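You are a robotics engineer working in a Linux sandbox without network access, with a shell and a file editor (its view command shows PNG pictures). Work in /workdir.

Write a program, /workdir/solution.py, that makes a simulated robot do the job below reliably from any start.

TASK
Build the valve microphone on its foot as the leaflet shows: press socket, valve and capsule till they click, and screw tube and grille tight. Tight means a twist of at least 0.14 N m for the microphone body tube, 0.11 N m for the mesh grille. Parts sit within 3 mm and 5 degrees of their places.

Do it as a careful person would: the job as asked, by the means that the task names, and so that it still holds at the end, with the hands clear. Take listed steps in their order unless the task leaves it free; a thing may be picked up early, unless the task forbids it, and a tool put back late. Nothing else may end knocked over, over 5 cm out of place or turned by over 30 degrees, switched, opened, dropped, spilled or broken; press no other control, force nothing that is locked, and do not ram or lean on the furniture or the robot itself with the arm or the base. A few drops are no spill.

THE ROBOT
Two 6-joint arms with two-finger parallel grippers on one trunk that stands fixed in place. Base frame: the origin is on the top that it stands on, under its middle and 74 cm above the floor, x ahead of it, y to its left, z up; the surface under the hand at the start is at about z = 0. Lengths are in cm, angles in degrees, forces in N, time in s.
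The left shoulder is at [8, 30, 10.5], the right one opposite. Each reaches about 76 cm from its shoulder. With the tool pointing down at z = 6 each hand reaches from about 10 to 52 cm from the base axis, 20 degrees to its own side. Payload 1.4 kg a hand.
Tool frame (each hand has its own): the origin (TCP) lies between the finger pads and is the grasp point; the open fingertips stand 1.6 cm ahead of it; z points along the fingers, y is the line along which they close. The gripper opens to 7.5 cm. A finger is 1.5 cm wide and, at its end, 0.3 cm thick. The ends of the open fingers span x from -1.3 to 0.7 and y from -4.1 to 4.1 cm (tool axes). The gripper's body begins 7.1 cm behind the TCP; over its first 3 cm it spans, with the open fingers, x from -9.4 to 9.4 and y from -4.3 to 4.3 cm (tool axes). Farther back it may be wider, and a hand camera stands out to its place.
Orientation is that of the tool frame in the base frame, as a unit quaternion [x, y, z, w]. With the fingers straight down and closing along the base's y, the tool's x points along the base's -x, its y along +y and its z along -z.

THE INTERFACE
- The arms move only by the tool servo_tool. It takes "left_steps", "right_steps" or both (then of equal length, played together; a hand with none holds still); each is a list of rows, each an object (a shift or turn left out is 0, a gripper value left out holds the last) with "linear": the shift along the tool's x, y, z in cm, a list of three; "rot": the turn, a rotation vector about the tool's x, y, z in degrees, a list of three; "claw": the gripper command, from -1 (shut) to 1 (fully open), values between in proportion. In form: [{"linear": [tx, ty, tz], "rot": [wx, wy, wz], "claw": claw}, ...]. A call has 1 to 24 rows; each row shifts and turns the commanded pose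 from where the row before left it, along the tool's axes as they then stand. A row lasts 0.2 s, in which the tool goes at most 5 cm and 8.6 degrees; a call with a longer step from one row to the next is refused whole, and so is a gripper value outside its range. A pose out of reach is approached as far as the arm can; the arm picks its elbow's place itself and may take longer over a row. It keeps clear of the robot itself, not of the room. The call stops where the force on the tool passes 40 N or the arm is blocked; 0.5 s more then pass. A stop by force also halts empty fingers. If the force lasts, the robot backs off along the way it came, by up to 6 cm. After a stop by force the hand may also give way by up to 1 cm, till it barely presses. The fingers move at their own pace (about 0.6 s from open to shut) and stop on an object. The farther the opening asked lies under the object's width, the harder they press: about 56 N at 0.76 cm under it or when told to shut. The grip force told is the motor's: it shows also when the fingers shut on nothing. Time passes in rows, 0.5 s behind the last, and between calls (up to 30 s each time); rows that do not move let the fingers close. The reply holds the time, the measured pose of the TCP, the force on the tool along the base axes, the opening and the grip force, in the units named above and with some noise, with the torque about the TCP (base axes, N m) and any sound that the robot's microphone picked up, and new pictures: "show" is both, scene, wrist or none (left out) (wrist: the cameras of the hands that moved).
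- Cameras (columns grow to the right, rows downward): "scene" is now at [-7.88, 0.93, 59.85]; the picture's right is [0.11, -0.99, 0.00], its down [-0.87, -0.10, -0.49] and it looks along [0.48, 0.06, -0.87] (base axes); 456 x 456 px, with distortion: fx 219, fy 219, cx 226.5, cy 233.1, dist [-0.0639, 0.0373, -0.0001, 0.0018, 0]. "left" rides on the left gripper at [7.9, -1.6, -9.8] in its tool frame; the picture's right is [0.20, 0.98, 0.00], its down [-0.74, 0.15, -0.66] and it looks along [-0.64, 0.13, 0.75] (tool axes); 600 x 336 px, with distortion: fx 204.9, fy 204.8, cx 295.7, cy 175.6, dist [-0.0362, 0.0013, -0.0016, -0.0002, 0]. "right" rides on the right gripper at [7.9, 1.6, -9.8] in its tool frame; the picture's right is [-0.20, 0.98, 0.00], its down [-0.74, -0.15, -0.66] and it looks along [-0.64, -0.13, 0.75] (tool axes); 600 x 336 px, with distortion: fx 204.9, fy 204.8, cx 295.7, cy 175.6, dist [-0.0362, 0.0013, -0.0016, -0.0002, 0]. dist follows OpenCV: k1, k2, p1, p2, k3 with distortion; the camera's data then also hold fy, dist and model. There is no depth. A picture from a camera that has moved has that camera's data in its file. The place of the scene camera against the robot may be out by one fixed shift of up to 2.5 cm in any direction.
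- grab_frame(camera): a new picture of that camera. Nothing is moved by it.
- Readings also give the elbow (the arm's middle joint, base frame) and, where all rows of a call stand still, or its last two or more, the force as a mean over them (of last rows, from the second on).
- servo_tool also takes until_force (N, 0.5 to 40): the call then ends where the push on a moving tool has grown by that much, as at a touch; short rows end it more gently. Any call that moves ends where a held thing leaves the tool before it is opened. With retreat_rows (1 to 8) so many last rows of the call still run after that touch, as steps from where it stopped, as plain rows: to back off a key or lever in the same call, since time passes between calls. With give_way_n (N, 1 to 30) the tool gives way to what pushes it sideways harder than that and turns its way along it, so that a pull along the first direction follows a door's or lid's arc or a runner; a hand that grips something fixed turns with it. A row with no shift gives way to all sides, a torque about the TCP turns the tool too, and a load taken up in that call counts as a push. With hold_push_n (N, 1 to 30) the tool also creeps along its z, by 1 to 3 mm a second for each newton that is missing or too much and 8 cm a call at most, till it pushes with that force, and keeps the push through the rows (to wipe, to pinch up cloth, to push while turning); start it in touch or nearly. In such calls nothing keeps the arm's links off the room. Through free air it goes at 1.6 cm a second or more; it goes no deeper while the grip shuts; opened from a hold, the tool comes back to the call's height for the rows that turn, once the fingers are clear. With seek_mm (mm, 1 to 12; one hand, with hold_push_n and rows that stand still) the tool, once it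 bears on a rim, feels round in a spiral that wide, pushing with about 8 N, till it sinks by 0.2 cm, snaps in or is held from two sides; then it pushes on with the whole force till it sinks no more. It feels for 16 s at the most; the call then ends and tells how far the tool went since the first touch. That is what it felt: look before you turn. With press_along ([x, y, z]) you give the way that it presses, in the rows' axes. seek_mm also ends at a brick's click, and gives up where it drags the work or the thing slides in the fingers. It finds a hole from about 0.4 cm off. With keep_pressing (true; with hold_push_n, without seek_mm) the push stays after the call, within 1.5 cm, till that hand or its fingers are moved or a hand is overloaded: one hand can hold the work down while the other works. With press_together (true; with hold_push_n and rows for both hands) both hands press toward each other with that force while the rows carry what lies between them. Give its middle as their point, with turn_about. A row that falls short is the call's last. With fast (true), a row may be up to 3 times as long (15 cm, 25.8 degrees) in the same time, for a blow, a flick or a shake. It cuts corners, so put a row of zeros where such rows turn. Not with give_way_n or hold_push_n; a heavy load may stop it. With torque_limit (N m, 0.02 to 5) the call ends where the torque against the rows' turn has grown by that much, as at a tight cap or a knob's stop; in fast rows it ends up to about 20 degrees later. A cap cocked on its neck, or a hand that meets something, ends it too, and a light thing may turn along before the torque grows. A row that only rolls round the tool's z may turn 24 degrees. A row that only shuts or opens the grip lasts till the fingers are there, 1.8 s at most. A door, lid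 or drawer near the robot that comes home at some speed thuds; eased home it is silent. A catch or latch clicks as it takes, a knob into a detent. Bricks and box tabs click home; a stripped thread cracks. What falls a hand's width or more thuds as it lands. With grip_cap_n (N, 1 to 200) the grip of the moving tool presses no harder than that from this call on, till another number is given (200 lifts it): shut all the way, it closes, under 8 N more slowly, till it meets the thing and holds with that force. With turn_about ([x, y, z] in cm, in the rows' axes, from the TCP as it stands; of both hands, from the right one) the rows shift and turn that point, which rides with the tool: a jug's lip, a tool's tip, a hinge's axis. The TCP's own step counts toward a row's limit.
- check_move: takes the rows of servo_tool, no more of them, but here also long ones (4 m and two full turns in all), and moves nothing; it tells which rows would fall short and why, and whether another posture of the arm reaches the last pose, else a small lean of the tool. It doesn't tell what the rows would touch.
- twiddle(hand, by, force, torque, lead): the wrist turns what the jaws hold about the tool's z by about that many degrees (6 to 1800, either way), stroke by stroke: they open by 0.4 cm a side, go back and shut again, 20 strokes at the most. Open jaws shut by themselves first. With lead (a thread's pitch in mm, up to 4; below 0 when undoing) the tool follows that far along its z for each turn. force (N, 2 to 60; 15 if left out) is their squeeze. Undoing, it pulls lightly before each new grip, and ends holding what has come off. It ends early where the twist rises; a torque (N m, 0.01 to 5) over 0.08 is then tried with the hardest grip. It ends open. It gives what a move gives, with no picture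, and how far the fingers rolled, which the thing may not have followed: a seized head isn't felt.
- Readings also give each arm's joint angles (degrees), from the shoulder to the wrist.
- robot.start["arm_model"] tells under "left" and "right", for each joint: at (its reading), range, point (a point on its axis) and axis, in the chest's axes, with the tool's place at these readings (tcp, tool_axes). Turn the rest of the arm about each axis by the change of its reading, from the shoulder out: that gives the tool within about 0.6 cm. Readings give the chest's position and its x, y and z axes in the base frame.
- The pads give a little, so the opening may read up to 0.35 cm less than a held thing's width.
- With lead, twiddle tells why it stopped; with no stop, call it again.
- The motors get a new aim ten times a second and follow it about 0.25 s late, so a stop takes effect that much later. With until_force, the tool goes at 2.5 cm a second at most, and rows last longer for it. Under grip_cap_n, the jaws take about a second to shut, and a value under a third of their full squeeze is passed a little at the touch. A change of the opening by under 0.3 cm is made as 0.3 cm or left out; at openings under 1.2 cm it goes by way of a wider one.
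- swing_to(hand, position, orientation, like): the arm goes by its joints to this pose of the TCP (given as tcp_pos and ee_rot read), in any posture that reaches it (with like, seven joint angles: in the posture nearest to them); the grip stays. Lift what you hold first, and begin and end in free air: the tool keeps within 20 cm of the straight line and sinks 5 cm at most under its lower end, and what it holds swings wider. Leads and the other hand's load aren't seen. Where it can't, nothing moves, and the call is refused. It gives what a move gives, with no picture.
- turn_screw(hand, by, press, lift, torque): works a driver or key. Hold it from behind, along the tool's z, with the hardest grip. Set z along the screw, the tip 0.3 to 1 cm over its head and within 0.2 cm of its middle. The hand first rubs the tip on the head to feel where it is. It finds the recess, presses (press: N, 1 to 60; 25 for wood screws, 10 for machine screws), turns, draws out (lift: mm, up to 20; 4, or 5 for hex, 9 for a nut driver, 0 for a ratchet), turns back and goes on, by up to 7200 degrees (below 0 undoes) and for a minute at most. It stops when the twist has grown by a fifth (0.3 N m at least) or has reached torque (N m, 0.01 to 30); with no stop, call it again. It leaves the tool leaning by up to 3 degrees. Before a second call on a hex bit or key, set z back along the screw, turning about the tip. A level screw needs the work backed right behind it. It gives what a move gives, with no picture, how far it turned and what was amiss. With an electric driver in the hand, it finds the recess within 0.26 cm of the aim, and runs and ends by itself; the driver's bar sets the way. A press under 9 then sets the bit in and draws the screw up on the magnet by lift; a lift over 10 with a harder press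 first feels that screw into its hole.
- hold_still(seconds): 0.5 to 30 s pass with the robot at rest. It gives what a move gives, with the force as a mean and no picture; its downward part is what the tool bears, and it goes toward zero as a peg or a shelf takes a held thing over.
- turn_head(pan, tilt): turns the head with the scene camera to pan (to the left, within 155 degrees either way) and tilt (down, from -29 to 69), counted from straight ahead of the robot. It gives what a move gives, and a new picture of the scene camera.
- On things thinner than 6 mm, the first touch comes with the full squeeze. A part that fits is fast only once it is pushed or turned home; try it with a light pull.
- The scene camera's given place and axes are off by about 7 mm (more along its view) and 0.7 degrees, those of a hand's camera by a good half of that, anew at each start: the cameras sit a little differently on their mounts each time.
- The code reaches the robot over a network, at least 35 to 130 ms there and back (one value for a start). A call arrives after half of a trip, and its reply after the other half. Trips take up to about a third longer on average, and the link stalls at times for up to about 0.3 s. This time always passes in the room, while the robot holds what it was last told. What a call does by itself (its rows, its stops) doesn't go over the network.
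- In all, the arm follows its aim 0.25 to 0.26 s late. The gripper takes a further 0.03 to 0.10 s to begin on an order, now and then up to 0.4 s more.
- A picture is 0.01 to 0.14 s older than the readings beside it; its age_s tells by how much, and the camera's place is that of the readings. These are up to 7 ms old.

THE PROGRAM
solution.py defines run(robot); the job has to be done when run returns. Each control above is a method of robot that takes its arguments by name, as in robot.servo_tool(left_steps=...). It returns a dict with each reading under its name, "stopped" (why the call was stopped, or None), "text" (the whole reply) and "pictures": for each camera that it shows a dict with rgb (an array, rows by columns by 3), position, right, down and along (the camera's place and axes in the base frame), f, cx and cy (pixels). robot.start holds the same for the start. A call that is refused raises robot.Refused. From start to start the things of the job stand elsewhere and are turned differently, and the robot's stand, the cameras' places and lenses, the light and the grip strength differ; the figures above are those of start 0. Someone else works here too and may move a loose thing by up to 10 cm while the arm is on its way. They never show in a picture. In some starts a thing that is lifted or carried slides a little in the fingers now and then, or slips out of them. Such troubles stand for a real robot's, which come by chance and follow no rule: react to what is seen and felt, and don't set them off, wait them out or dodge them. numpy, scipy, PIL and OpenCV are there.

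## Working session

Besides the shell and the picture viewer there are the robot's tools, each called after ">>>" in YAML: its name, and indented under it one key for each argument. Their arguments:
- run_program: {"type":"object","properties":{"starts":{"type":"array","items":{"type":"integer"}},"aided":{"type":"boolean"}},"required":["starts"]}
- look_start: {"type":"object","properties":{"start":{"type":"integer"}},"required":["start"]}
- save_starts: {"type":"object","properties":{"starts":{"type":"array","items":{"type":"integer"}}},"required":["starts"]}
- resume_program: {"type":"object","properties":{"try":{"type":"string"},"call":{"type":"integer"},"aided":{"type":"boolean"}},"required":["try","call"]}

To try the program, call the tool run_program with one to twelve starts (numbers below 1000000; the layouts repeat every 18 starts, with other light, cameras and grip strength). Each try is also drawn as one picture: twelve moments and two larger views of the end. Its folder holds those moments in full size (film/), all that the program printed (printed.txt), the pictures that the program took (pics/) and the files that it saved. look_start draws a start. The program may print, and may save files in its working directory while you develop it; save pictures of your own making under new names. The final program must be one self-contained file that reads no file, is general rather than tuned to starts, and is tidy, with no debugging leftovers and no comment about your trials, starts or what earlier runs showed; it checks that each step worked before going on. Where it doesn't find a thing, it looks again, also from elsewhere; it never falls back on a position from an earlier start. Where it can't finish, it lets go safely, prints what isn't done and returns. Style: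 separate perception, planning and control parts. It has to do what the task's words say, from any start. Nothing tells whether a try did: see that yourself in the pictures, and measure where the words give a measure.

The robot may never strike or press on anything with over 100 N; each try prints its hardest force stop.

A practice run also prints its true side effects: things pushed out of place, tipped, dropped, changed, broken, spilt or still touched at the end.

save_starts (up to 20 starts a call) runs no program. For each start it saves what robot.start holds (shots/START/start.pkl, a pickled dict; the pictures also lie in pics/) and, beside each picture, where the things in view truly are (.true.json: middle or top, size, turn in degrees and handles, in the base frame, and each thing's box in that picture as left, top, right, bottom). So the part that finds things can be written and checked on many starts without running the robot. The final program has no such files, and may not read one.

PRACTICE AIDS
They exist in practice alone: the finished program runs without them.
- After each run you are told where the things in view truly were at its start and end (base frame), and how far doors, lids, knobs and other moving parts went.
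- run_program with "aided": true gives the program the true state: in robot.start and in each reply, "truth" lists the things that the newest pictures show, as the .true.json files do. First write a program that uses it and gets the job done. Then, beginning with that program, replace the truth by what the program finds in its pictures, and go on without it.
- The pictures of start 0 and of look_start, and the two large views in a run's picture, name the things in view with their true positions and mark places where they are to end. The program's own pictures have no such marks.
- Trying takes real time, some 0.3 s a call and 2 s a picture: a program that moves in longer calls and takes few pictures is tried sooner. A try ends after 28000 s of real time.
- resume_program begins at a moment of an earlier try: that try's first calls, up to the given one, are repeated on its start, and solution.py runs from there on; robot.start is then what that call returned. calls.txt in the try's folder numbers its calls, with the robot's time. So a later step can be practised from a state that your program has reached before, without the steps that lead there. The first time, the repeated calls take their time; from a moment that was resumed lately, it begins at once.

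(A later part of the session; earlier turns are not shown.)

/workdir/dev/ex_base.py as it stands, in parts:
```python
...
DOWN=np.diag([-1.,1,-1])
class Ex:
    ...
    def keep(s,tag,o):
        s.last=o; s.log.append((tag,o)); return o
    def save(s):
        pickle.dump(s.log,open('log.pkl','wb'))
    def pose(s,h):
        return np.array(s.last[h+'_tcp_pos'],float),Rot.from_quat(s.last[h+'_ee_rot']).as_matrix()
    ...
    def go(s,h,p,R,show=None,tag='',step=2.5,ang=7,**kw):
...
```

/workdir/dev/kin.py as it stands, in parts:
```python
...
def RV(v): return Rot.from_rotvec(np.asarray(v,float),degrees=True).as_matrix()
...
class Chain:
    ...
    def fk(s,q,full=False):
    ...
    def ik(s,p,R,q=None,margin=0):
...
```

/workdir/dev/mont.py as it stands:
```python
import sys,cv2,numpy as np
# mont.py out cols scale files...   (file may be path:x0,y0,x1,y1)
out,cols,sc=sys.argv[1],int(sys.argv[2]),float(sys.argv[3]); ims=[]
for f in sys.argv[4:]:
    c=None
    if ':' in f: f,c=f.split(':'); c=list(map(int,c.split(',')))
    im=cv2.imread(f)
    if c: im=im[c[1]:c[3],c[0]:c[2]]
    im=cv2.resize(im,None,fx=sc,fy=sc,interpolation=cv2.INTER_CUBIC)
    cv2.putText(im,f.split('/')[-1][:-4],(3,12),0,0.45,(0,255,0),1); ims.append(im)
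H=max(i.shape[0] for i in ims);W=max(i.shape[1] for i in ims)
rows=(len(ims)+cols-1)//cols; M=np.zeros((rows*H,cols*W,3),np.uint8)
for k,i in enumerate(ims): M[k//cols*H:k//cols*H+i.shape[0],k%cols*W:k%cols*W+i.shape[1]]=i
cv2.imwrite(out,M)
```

View /workdir/pics/m.png

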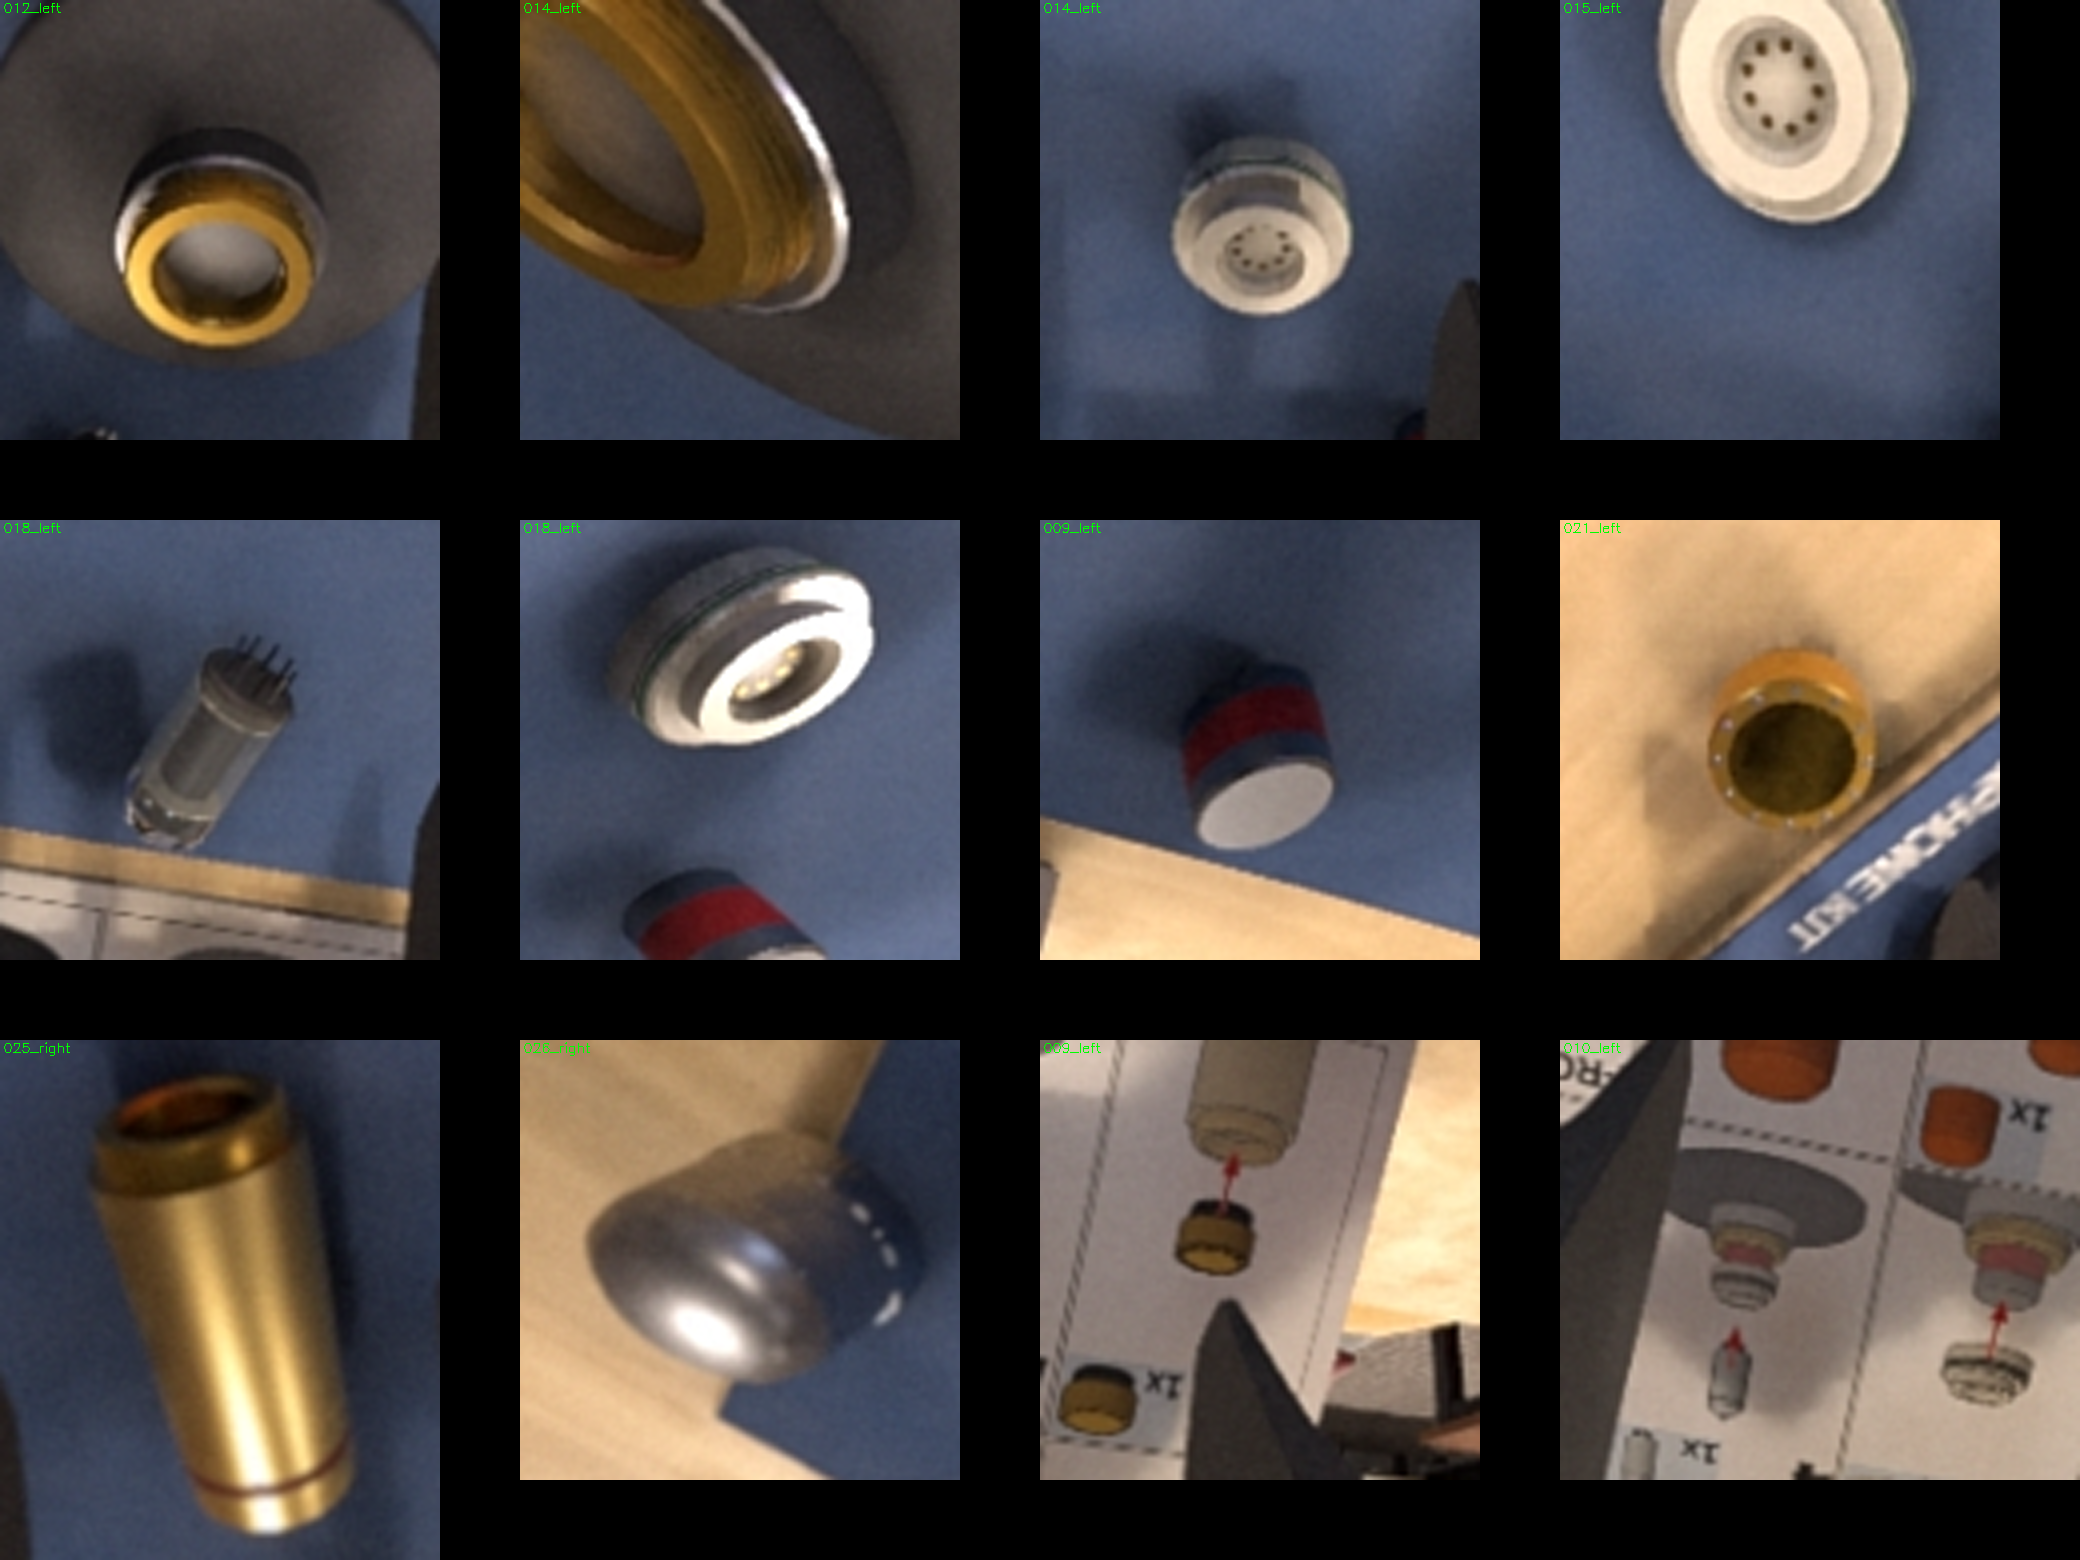

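```bash
cd /workdir; cat > dev/ex2.py <<'EOF'
def run(robot):
    e=Ex(robot); h='left'
    def sv(rows,tag,**k):
        o=e.keep(tag,robot.servo_tool(left_steps=rows,**k)); p,R=e.pose(h)
        print(tag,o['time'],p,np.round(Rot.from_matrix(R@DOWN.T).as_rotvec(degrees=True),1),np.array(o['left_joint angles'])[[0,1,3,4,5,6]],o['left_wrist_force'],o['stopped']); return o
    e.go(h,[30,18,12],DOWN,tag='a')
    for i in range(2): sv([{}]*3,'zero')
    for ax,name in ((0,'x'),(1,'y'),(2,'z')):
        for sgn,n in ((1,8),(-1,12),(1,4)):
            for i in range(n):
                l=[0,0,0];l[ax]=.2*sgn; sv([dict(linear=l)],name+'%+d'%sgn)
    e.save()
EOF
cat dev/ex_base.py dev/ex2.py > solution.py
```

```text
(no output)
```

>>> run_program:
  starts: [0]

```text
start 0: the program ran to its end; ended at 58 s after 75 calls; force stops 0; side effects: none; picture: runs/004_start0/film.png
truly, at the start (base frame, cm): microphone foot middle [26.9, 11.1, 3.2], turned -102.0 degrees; output transformer middle [38.9, 31.8, 2.5], turned 127.0 degrees; foam pop shield middle [15.9, -6.4, 3.3], turned -170.0 degrees; valve socket middle [32.8, 25.8, 2.0], turned 16.0 degrees; glass valve middle [39.2, 8.4, 2.2], turned -174.0 degrees; microphone body tube middle [27.0, -8.8, 3.5], turned -179.0 degrees; microphone capsule middle [15.7, 10.0, 1.1], turned 101.0 degrees; mesh grille middle [32.5, -19.2, 3.5], turned 0.0 degrees; microphone kit board middle [30.8, 12.9, 0.8], turned -90.0 degrees; microphone leaflet middle [54.6, 10.8, 13.3], turned -90.0 degrees; yellow kids t-shirt middle [31.2, 57.7, 2.7], its own corners (two of the hem, then the upper outer ends) [[24.3, 59.2, 0.1], [37.8, 68.7, 0.7], [38.8, 55.0, 0.2], [31.0, 56.4, 0.1]], the middle of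 its top edge [37.4, 54.9, 0.6], 20% lying open; stickers stock case middle [73.5, -15.0, 4.0], turned 0.0 degrees
truly, at the end (base frame, cm): microphone foot middle [26.9, 11.1, 3.2], turned -102.0 degrees; output transformer middle [38.9, 31.8, 2.5], turned 127.0 degrees; foam pop shield middle [15.9, -6.4, 3.3], turned -170.0 degrees; valve socket middle [32.8, 25.8, 2.0], turned 16.0 degrees; glass valve middle [39.2, 8.4, 2.2], turned -174.0 degrees; microphone body tube middle [27.0, -8.8, 3.5], turned -179.0 degrees; microphone capsule middle [15.7, 10.0, 1.1], turned 101.0 degrees; mesh grille middle [32.5, -19.2, 3.5], turned 0.0 degrees; microphone kit board middle [30.8, 12.9, 0.8], turned -90.0 degrees; microphone leaflet middle [54.6, 10.8, 13.3], turned -90.0 degrees; stickers stock case middle [73.5, -15.0, 4.0], turned 0.0 degrees; yellow kids t-shirt middle [31.2, 57.7, 2.7], its own corners (two of the hem, then the upper outer ends) [[24.3, 59.2, 0.1], [37.8, 68.7, 0.7], [38.8, 55.0, 0.2], [31.0, 56.4, 0.1]], the middle of its top edge [37.4, 54.9, 0.6], 20% lying open
3  0.5  0.2] [23.4  7.8 97.3 75.2 89.4 23.7] [0.1, -1.0, -0.2] None
z+1 41.1 [29.73 17.59 12.06] [-0.5  0.5  0.2] [23.4  7.8 97.3 75.  89.4 23.7] [1.5, -0.8, 1.2] None
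z+1 41.9 [29.84 17.62 11.95] [-0.5  0.2  0.3] [23.3  7.8 97.6 74.6 89.4 23.7] [0.8, -1.3, 1.3] None
z+1 42.6 [29.93 17.64 11.84] [-0.6  0.   0.5] [23.2  7.8 97.8 74.2 89.4 23.6] [0.3, -1.3, 1.5] None
z+1 43.4 [29.94 17.66 11.69] [-0.6 -0.1  0.5] [23.2  7.8 98.1 73.8 89.4 23.6] [0.2, -0.9, 2.6] None
z+1 44.1 [29.92 17.67 11.49] [-0.6  0.   0.5] [23.2  7.8 98.6 73.4 89.4 23.6] [0.4, -1.1, 1.6] None
z+1 44.9 [29.92 17.67 11.21] [-0.6  0.   0.5] [23.2  7.8 99.2 72.8 89.4 23.6] [1.0, -0.7, 0.8] None
z+1 45.6 [29.93 17.66 11.07] [-0.6 -0.1  0.5] [23.2  7.8 99.5 72.4 89.4 23.6] [0.8, -1.4, 1.1] None
z+1 46.4 [29.95 17.67 10.85] [-0.7 -0.1  0.5] [ 23.2   7.8 100.   71.9  89.4  23.6] [1.2, -0.9, 1.7] None
z-1 47.1 [29.97 17.66 10.85] [-0.7 -0.2  0.3] [ 23.2   7.8 100.   71.8  89.4  23.6] [-0.4, 0.3, 0.6] None
z-1 47.9 [29.97 17.68 10.85] [-0.7 -0.2  0.3] [ 23.1   7.8 100.   71.8  89.4  23.6] [-1.1, -0.5, -0.2] None
z-1 48.6 [29.92 17.7  10.87] [-0.7  0.   0.3] [23.1  7.8 99.9 72.  89.4 23.6] [-0.8, -0.2, -1.2] None
z-1 49.4 [29.78 17.79 10.92] [-0.3  0.3  0.3] [23.1  7.8 99.9 72.4 89.4 23.5] [-2.9, 0.2, -2.3] None
z-1 50.2 [29.73 17.8  11.11] [-0.3  0.3  0.3] [23.1  7.8 99.5 73.  89.4 23.5] [-2.1, 0.5, -1.5] None
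z-1 50.9 [29.67 17.83 11.27] [-0.3  0.6  0.3] [23.1  7.8 99.2 73.4 89.4 23.5] [-2.3, -0.6, -1.3] None
z-1 51.7 [29.75 17.81 11.45] [-0.3  0.5  0.5] [23.1  7.8 98.7 73.8 89.5 23.5] [-1.9, 0.1, -2.3] None
z-1 52.4 [29.75 17.81 11.64] [-0.3  0.5  0.5] [23.1  7.8 98.3 74.2 89.5 23.5] [-2.1, 0.0, -2.5] None
z-1 53.2 [29.71 17.85 11.82] [-0.3  0.6  0.5] [23.1  7.8 97.9 74.7 89.5 23.5] [-1.4, 0.2, -3.1] None
z-1 53.9 [29.68 17.86 11.95] [-0.3  0.7  0.5] [23.   7.8 97.6 75.1 89.5 23.5] [-2.0, 1.0, -1.1] None
z-1 54.7 [29.82 17.78 12.29] [-0.5  0.3  0.3] [23.1  7.8 96.8 75.6 89.5 23.5] [-3.0, 0.8, -2.4] None
z-1 55.4 [29.87 17.75 12.57] [-0.5  0.2  0.3] [23.1  7.8 96.1 76.1 89.5 23.5] [-2.0, 0.9, -1.3] None
z+1 56.2 [29.86 17.77 12.57] [-0.5  0.2  0.3] [23.1  7.8 96.1 76.1 89.5 23.5] [-1.1, 0.1, -0.6] None
z+1 57.0 [29.86 17.74 12.56] [-0.5  0.2  0.3] [23.1  7.8 96.1 76.1 89.5 23.5] [0.3, 0.5, 0.0] None
z+1 57.7 [29.91 17.74 12.54] [-0.5  0.2  0.3] [23.1  7.8 96.2 76.  89.5 23.5] [1.5, -0.6, 0.6] None
z+1 58.5 [29.95 17.73 12.41] [-0.5  0.1  0.3] [23.   7.8 96.4 75.6 89.5 23.5] [1.1, -0.1, 2.3] None
```

```bash
cd /workdir; head -52 runs/004_start0/printed.txt | cut -c1-110
```

```text
a left t 1.8 err [0.   0.12 0.06] [-0.3  1.3 -1.1] F [3.2, -0.3, 1.8] q [22.4, 8.8, 0.0, 96.4, 75.8, 89.2, 21.
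zero 2.9 [29.98 18.09 12.01] [-0.2  1.1 -0.3] [22.4  8.7 96.6 75.7 89.3 22.1] [4.1, -1.2, 1.9] None
zero 4.1 [29.97 18.09 12.01] [-0.2  1.1 -0.3] [22.4  8.7 96.6 75.7 89.3 22.1] [3.2, -2.0, 0.5] None
x+1 4.8 [29.87 18.09 11.94] [-0.2  1.1 -0.1] [22.5  8.4 97.  75.6 89.3 22.4] [4.2, -0.5, 1.7] None
x+1 5.6 [29.65 18.17 11.89] [-0.2  1.1 -0.1] [22.5  7.9 97.7 75.3 89.3 22.4] [3.1, -1.2, 1.7] None
x+1 6.3 [29.49 18.14 11.87] [-0.2  1.1 -0.1] [22.7  7.6 98.1 75.2 89.3 22.6] [4.4, 0.0, 1.5] None
x+1 7.1 [29.33 18.05 11.85] [-0.2  1.1 -0.1] [23.   7.3 98.5 75.1 89.4 22.9] [3.8, -0.6, 1.7] None
x+1 7.8 [29.16 18.01 11.95] [-0.3  1.   0. ] [23.2  6.9 98.8 75.1 89.4 23.1] [3.4, -0.8, 1.5] None
x+1 8.6 [28.85 18.06 11.89] [-0.2  1.   0. ] [23.3  6.4 99.4 75.1 89.4 23.3] [3.7, -0.5, 1.4] None
x+1 9.4 [28.67 18.03 11.92] [-0.2  1.   0. ] [23.5  6.  99.8 75.1 89.4 23.5] [3.4, 0.0, 1.1] None
x+1 10.1 [28.55 18.07 11.93] [-0.3  1.   0. ] [ 23.5   5.7 100.2  75.   89.4  23.5] [3.6, -0.5, 1.1] None
x-1 10.9 [28.49 18.04 11.91] [-0.2  1.1  0. ] [ 23.6   5.6 100.2  75.1  89.4  23.6] [3.3, 0.5, 0.1] None
x-1 11.6 [28.5  18.05 11.92] [-0.2  1.1  0. ] [ 23.6   5.7 100.2  75.1  89.4  23.6] [0.8, -0.9, 0.4] None
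x-1 12.4 [28.54 18.09 11.92] [-0.2  1.1  0.1] [ 23.5   5.7 100.1  75.1  89.4  23.6] [-1.2, 0.5, -1.5] None
x-1 13.1 [28.55 18.08 11.94] [-0.2  1.1  0.2] [ 23.5   5.7 100.1  75.1  89.4  23.6] [-3.1, 0.9, -1.2] None
x-1 13.9 [28.69 18.05 11.98] [-0.3  1.   0.2] [23.4  5.9 99.7 75.1 89.4 23.6] [-3.5, 0.3, -1.7] None
x-1 14.7 [28.88 17.98 11.97] [-0.3  0.9  0.2] [23.4  6.3 99.3 75.1 89.4 23.6] [-3.0, 1.0, -1.4] None
x-1 15.4 [29.13 17.89 12.02] [-0.3  0.8  0.3] [23.4  6.7 98.7 75.2 89.4 23.6] [-3.0, 1.0, -1.5] None
x-1 16.2 [29.31 17.91 12.05] [-0.3  0.7  0.5] [23.2  7.1 98.2 75.2 89.4 23.6] [-4.1, 0.9, -2.3] None
x-1 16.9 [29.59 17.9  12.06] [-0.3  0.7  0.5] [23.   7.5 97.7 75.2 89.4 23.4] [-3.4, 0.9, -2.3] None
x-1 17.7 [29.74 17.89 12.07] [-0.3  0.6  0.5] [22.9  7.8 97.4 75.2 89.4 23.3] [-4.0, 1.0, -1.6] None
x-1 18.4 [29.86 17.88 11.99] [-0.3  0.7  0.3] [22.8  8.1 97.2 75.3 89.4 23.2] [-3.9, -0.2, -2.2] None
x-1 19.2 [30.17 17.92 12.  ] [-0.3  0.7  0.5] [22.6  8.7 96.5 75.3 89.4 22.9] [-3.4, 1.8, -1.8] None
x+1 19.9 [30.2  17.91 12.03] [-0.3  0.6  0.5] [22.5  8.7 96.4 75.3 89.4 22.9] [-3.2, 1.3, -1.2] None
x+1 20.7 [30.2  17.91 12.03] [-0.3  0.6  0.5] [22.5  8.7 96.5 75.2 89.4 22.9] [-0.9, -1.2, -1.0] None
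x+1 21.4 [30.17 17.87 12.02] [-0.5  0.6  0.3] [22.6  8.6 96.5 75.2 89.4 22.9] [0.3, -0.8, -0.1] None
x+1 22.2 [30.14 17.84 12.02] [-0.5  0.6  0.2] [22.7  8.6 96.6 75.2 89.4 22.9] [2.7, -0.4, 1.2] None
y+1 22.9 [30.07 17.96 11.9 ] [-0.2  0.8  0.3] [22.6  8.6 96.9 75.2 89.4 22.9] [3.0, -1.8, 1.6] None
y+1 23.7 [30.02 18.02 11.85] [-0.2  0.9  0.3] [22.5  8.6 97.  75.2 89.4 22.9] [3.2, -2.3, 1.2] None
y+1 24.5 [29.93 18.25 11.86] [-0.3  0.9  0.3] [22.2  8.2 97.4 75.2 89.4 22.5] [3.0, -2.6, 1.9] None
y+1 25.2 [29.92 18.43 11.82] [-0.2  1.   0.3] [21.9  8.2 97.6 75.1 89.4 22.3] [3.5, -2.1, 1.4] None
y+1 26.0 [30.   18.56 11.89] [-0.3  0.9  0.3] [21.6  8.  97.6 75.1 89.4 22. ] [2.9, -2.4, 1.2] None
y+1 26.7 [29.99 18.74 11.83] [-0.2  1.   0.3] [21.3  8.  97.7 75.1 89.4 21.7] [3.3, -2.0, 1.5] None
y+1 27.5 [30.06 18.94 11.89] [-0.3  0.9  0.3] [20.9  7.9 97.7 75.1 89.4 21.3] [3.1, -3.0, 0.9] None
y+1 28.2 [30.06 19.2  11.85] [-0.2  1.   0.3] [20.4  7.7 98.  75.1 89.4 20.8] [3.9, -1.6, 0.9] None
y-1 29.0 [30.03 19.17 11.88] [-0.3  0.9  0.3] [20.5  7.6 98.  75.1 89.4 20.8] [2.7, -0.4, 1.0] None
y-1 29.8 [29.97 19.1  11.87] [-0.3  0.9  0.1] [20.7  7.6 98.  75.1 89.4 20.8] [2.7, -0.1, 0.2] None
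y-1 30.5 [29.96 19.08 11.87] [-0.3  0.9  0.1] [20.7  7.6 98.  75.1 89.4 20.8] [1.2, 0.9, 0.4] None
y-1 31.3 [29.89 18.9  11.89] [-0.2  0.9 -0.1] [21.1  7.6 98.  75.1 89.4 21. ] [0.8, -0.7, 0.2] None
y-1 32.0 [29.86 18.76 11.91] [-0.2  0.9 -0.1] [21.4  7.6 98.  75.2 89.4 21.3] [-0.1, 0.7, -0.6] None
y-1 32.8 [29.78 18.58 11.9 ] [-0.2  0.9 -0.1] [21.7  7.6 98.  75.2 89.4 21.7] [-0.2, 1.0, -1.1] None
y-1 33.5 [29.71 18.4  11.92] [-0.2  0.9 -0.1] [22.1  7.6 98.  75.2 89.4 22. ] [-0.8, 1.6, -1.0] None
y-1 34.3 [29.65 18.26 11.93] [-0.2  0.9 -0.1] [22.4  7.6 97.9 75.2 89.4 22.3] [-1.6, 1.4, -0.7] None
y-1 35.0 [29.52 18.03 11.93] [-0.2  0.9 -0.1] [22.9  7.6 97.9 75.2 89.4 22.7] [-2.2, 2.7, -1.4] None
y-1 35.8 [29.63 17.81 12.06] [-0.3  0.6 -0.1] [23.2  7.6 97.6 75.2 89.4 23.1] [-2.7, 1.6, -0.5] None
y-1 36.6 [29.64 17.71 12.08] [-0.3  0.5  0. ] [23.3  7.7 97.4 75.2 89.4 23.3] [-3.0, 2.3, -1.3] None
y-1 37.3 [29.59 17.5  12.11] [-0.3  0.5 -0.1] [23.8  7.8 97.3 75.2 89.4 23.7] [-3.1, 2.7, -1.6] None
y+1 38.1 [29.6  17.51 12.1 ] [-0.3  0.5  0. ] [23.7  7.8 97.3 75.2 89.4 23.7] [-2.2, 1.1, -0.9] None
y+1 38.8 [29.65 17.57 12.07] [-0.3  0.5  0.1] [23.6  7.8 97.3 75.2 89.4 23.7] [-1.5, 1.5, -0.8] None
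y+1 39.6 [29.68 17.61 12.07] [-0.3  0.5  0.2] [23.5  7.8 97.3 75.2 89.4 23.7] [-1.4, -0.4, -0.2] None
y+1 40.3 [29.68 17.62 12.07] [-0.3  0.5  0.2] [23.4  7.8 97.3 75.2 89.4 23.7] [0.1, -1.0, -0.2] None
z+1 41.1 [29.73 17.59 12.06] [-0.5  0.5  0.2] [23.4  7.8 97.3 75.  89.4 23.7] [1.5, -0.8, 1.2] None
```

View /workdir/runs/003_start0/film.png

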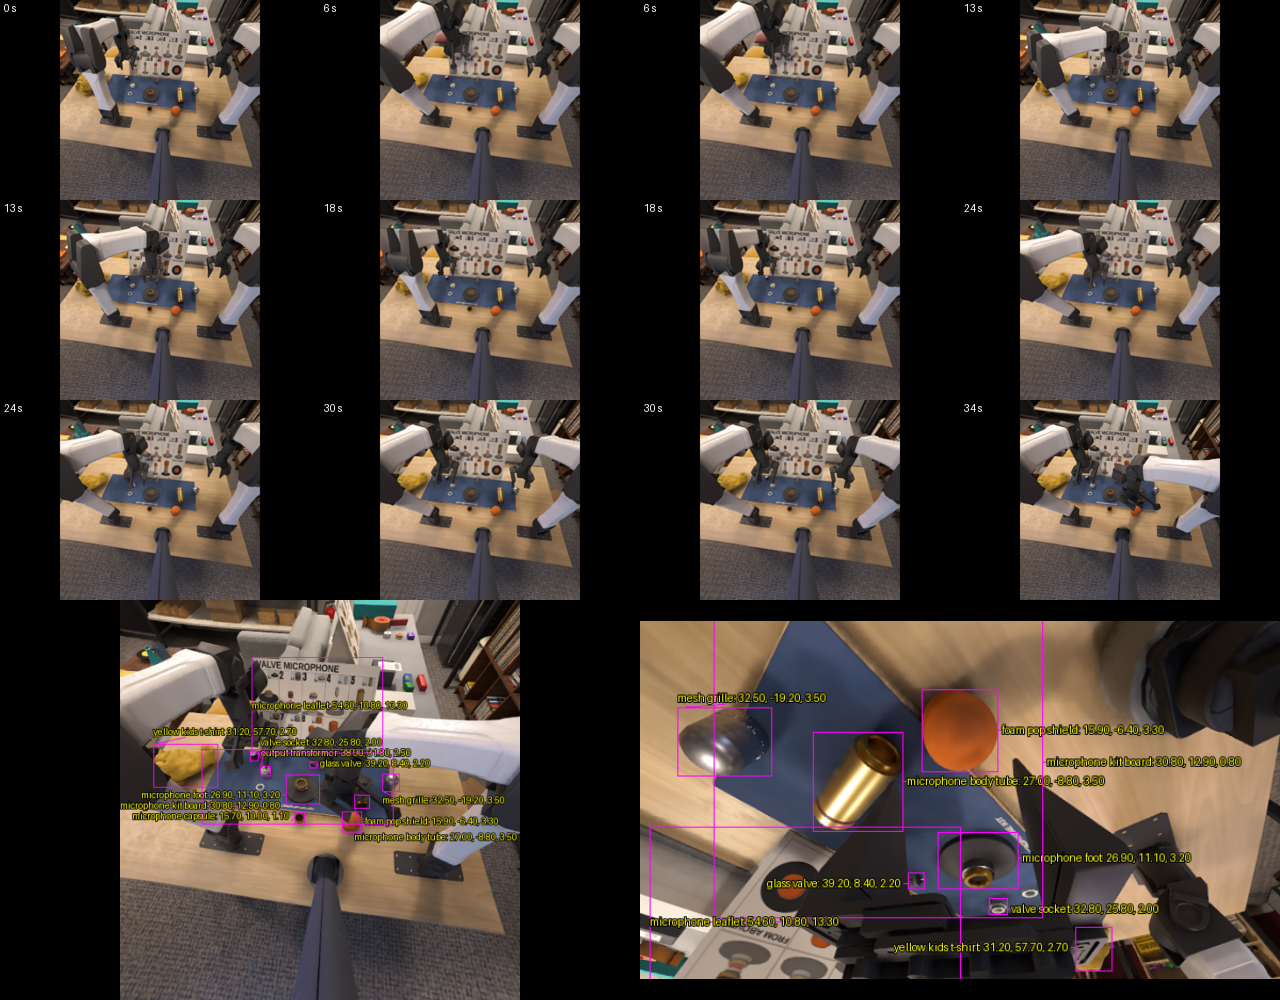

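```bash
cd /workdir; ls runs/003_start0/film; python3 -c "
import cv2,glob
for f in sorted(glob.glob('runs/003_start0/film/*'))[-3:]: print(f,cv2.imread(f).shape)"
```

```text
00_0s.png
01_6s.png
02_6s.png
03_13s.png
04_13s.png
05_18s.png
06_18s.png
07_24s.png
08_24s.png
09_30s.png
10_30s.png
11_34s.png
runs/003_start0/film/09_30s.png (400, 640, 3)
runs/003_start0/film/10_30s.png (400, 640, 3)
runs/003_start0/film/11_34s.png (400, 640, 3)
```

```bash
cd /workdir; cat > dev/ex_base.py <<'EOF'
import pickle, time, os, sys
def logR(R): return Rot.from_matrix(R).as_rotvec(degrees=True)
class Ex:
    def __init__(s,robot):
        s.r=robot; s.last=robot.start; s.log=[('start',robot.start,None)]
        s.ch={h:Chain(robot.start['arm_model'][h],np.array([0,0,10.5])) for h in ('left','right')}
        s.cmd={h:s.pose(h) for h in s.ch}; s.claw={'left':1,'right':1}
    def keep(s,tag,o):
        s.last=o; s.log.append((tag,o,dict(s.cmd))); return o
    def save(s): pickle.dump(s.log,open('log.pkl','wb'))
    def pose(s,h): return np.array(s.last[h+'_tcp_pos'],float),Rot.from_quat(s.last[h+'_ee_rot']).as_matrix()
    def q(s,h): return np.array(s.last[h+'_joint angles'])[s.ch[h].k]
    def play(s,h,poses,tag='',show=None,**kw):
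        while poses:
            rows=[];p0,R0=s.cmd[h]
            for p,R in poses[:24]:
                rows.append(dict(linear=(R0.T@(p-p0)).tolist(),rot=logR(R0.T@R).tolist())); p0,R0=p,R
            poses=poses[24:]; a=dict(kw); a[h+'_steps']=rows; s.cmd[h]=(p0,R0)
            if show and not poses: a['show']=show
            o=s.keep(tag,s.r.servo_tool(**a))
            if o['stopped']: print('STOP',o['stopped']); s.cmd[h]=s.pose(h); break
        return o
    def go(s,h,p,R,tag='',show=None,line=False,step=2.,ang=6,**kw):
        c=s.ch[h]; p=np.array(p,float); p0,R0=s.cmd[h]; q0,_=c.ik(p0,R0,s.q(h)); q1,m=c.ik(p,R,c.at)
        if m<1: print(tag,'unreachable',m,q1); return None
        n=int(max(1,np.ceil(np.linalg.norm(p-p0)/step),np.ceil(np.linalg.norm(logR(R@R0.T))/ang),0 if line else np.ceil(np.abs(q1-q0).max()/4)))
        if line: poses=[(p0+(p-p0)*t,RV(logR(R@R0.T)*t)@R0) for t in np.arange(1,n+1)/n]
        else: poses=[c.fk(q0+(q1-q0)*t) for t in np.arange(1,n+1)/n]
        return s.play(h,poses+([(p,R)] if 'until_force' not in kw else []),tag,show,**kw)
def ori(h,p,roll=0,pitch=0,side=0):
    az=np.degrees(np.arctan2(p[1]-(30 if h=='left' else -30),p[0]-6))
    return RV([0,0,az])@RV([0,-pitch,0])@RV([side,0,0])@RV([0,0,roll])@DOWN
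EOF
cat > dev/ex3.py <<'EOF'
def run(robot):
    e=Ex(robot); rng=np.random.default_rng(1)
    T={t['name']:np.array(t['centre']) for t in robot.start['truth']}
    foot=T['microphone foot']
    for h,sg in (('left',1),('right',-1)):
        e.go(h,[28,30*sg,16],DOWN)
    for h,sg in (('left',1),('right',-1)):
        n=0
        while n<20:
            p=np.array([rng.uniform(20,31),foot[1]+sg*rng.uniform(-4,14),rng.uniform(13,20)])
            R=ori(h,p,rng.uniform(-90,90),rng.uniform(0,25),rng.uniform(-15,15))
            q,m=e.ch[h].ik(p,R)
            if m<4: continue
            e.go(h,p,R,'rand','wrist'); n+=1
        e.go(h,[26,32*sg,16],DOWN)
    e.save()
EOF
cat dev/kin.py dev/ex_base.py dev/ex3.py > solution.py
```

```text
(no output)
```

>>> run_program:
  starts: [0,8]
  aided: true

```text
start 0: the program ran to its end; ended at 169 s after 52 calls; force stops 0; side effects: none; picture: runs/005_start0/film.png
truly, at the start (base frame, cm): microphone foot middle [26.9, 11.1, 3.2], turned -102.0 degrees; output transformer middle [38.9, 31.8, 2.5], turned 127.0 degrees; foam pop shield middle [15.9, -6.4, 3.3], turned -170.0 degrees; valve socket middle [32.8, 25.8, 2.0], turned 16.0 degrees; glass valve middle [39.2, 8.4, 2.2], turned -174.0 degrees; microphone body tube middle [27.0, -8.8, 3.5], turned -179.0 degrees; microphone capsule middle [15.7, 10.0, 1.1], turned 101.0 degrees; mesh grille middle [32.5, -19.2, 3.5], turned 0.0 degrees; microphone kit board middle [30.8, 12.9, 0.8], turned -90.0 degrees; microphone leaflet middle [54.6, 10.8, 13.3], turned -90.0 degrees; yellow kids t-shirt middle [31.2, 57.7, 2.7], its own corners (two of the hem, then the upper outer ends) [[24.3, 59.2, 0.1], [37.8, 68.7, 0.7], [38.8, 55.0,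 0.2], [31.0, 56.4, 0.1]], the middle of its top edge [37.4, 54.9, 0.6], 20% lying open; stickers stock case middle [73.5, -15.0, 4.0], turned 0.0 degrees
truly, at the end (base frame, cm): microphone foot middle [26.9, 11.1, 3.2], turned -102.0 degrees; output transformer middle [38.9, 31.8, 2.5], turned 127.0 degrees; foam pop shield middle [15.9, -6.4, 3.3], turned -170.0 degrees; valve socket middle [32.8, 25.8, 2.0], turned 16.0 degrees; glass valve middle [39.2, 8.4, 2.2], turned -174.0 degrees; microphone body tube middle [27.0, -8.8, 3.5], turned -179.0 degrees; microphone capsule middle [15.7, 10.0, 1.1], turned 101.0 degrees; mesh grille middle [32.5, -19.2, 3.5], turned 0.0 degrees; microphone kit board middle [30.8, 12.9, 0.8], turned -90.0 degrees; yellow kids t-shirt middle [31.2, 57.7, 2.7], its own corners (two of the hem, then the upper outer ends) [[24.3, 59.2, 0.1], [37.8, 68.7, 0.7], [38.8, 55.0, 0.2], [31.0, 56.4, 0.1]], the middle of its top edge [37.4, 54.9, 0.6], 20% lying open; microphone leaflet middle [54.6, 10.8, 13.3], turned -90.0 degrees

start 8: the program ran to its end; ended at 171 s after 53 calls; force stops 0; side effects: none; picture: runs/005_start8/film.png
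truly, at the start (base frame, cm): microphone foot middle [30.8, 12.9, 3.2], turned -90.0 degrees; output transformer middle [32.6, 23.5, 2.5], turned 1.0 degrees; foam pop shield middle [17.5, 0.5, 3.6], turned 62.0 degrees; valve socket middle [27.9, 33.9, 2.0], turned 92.0 degrees; glass valve middle [41.2, 15.8, 2.1], turned 114.0 degrees; microphone body tube middle [33.8, -5.1, 3.5], turned -167.0 degrees; microphone capsule middle [21.3, -11.3, 2.2], turned 171.0 degrees; mesh grille middle [34.0, -17.3, 3.5], turned -85.0 degrees; microphone leaflet middle [53.9, 12.9, 13.3], turned -90.0 degrees; microphone kit board middle [30.8, 12.9, 0.8], turned -90.0 degrees; yellow kids t-shirt middle [31.2, 57.7, 2.7], its own corners (two of the hem, then the upper outer ends) [[24.3, 59.2, 0.1], [37.8, 68.7, 0.7], [38.8, 55.0, 0.2], [31.0, 56.4, 0.1]], the middle of its top edge [37.4, 54.9, 0.6], 20% lying open; stickers stock case middle [73.5, -15.0, 4.0], turned 0.0 degrees
truly, at the end (base frame, cm): microphone foot middle [30.8, 12.9, 3.2], turned -90.0 degrees; output transformer middle [32.6, 23.5, 2.5], turned 1.0 degrees; foam pop shield middle [17.5, 0.5, 3.6], turned 62.0 degrees; valve socket middle [27.9, 33.9, 2.0], turned 92.0 degrees; glass valve middle [41.2, 15.8, 2.1], turned 114.0 degrees; microphone body tube middle [33.8, -5.1, 3.5], turned -167.0 degrees; microphone capsule middle [21.3, -11.3, 2.2], turned 171.0 degrees; mesh grille middle [34.0, -17.3, 3.5], turned -85.0 degrees; microphone kit board middle [30.8, 12.9, 0.8], turned -90.0 degrees; yellow kids t-shirt middle [31.2, 57.7, 2.7], its own corners (two of the hem, then the upper outer ends) [[24.3, 59.2, 0.1], [37.8, 68.7, 0.7], [38.8, 55.0, 0.2], [31.0, 56.4, 0.1]], the middle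 of its top edge [37.4, 54.9, 0.6], 20% lying open; microphone leaflet middle [53.9, 12.9, 13.3], turned -90.0 degrees
```

```bash
cd /workdir; P=runs/005_start0/pics; ls $P/*.png | wc -l; python3 dev/mont.py pics/m.png 3 1 $(ls $P/*left.png | sed -n '2,7p') $(ls $P/*right.png | sed -n '2,4p');  P=runs/003_start0/pics; python3 dev/mont.py pics/m2.png 3 5 $P/021_left.png:330,20,450,110 $P/012_left.png:390,30,510,120 $P/025_right.png:130,20,250,110 $P/014_left.png:270,0,390,90 $P/014_left.png:400,160,520,250 $P/023_right.png:260,130,380,220
```

```text
43
```

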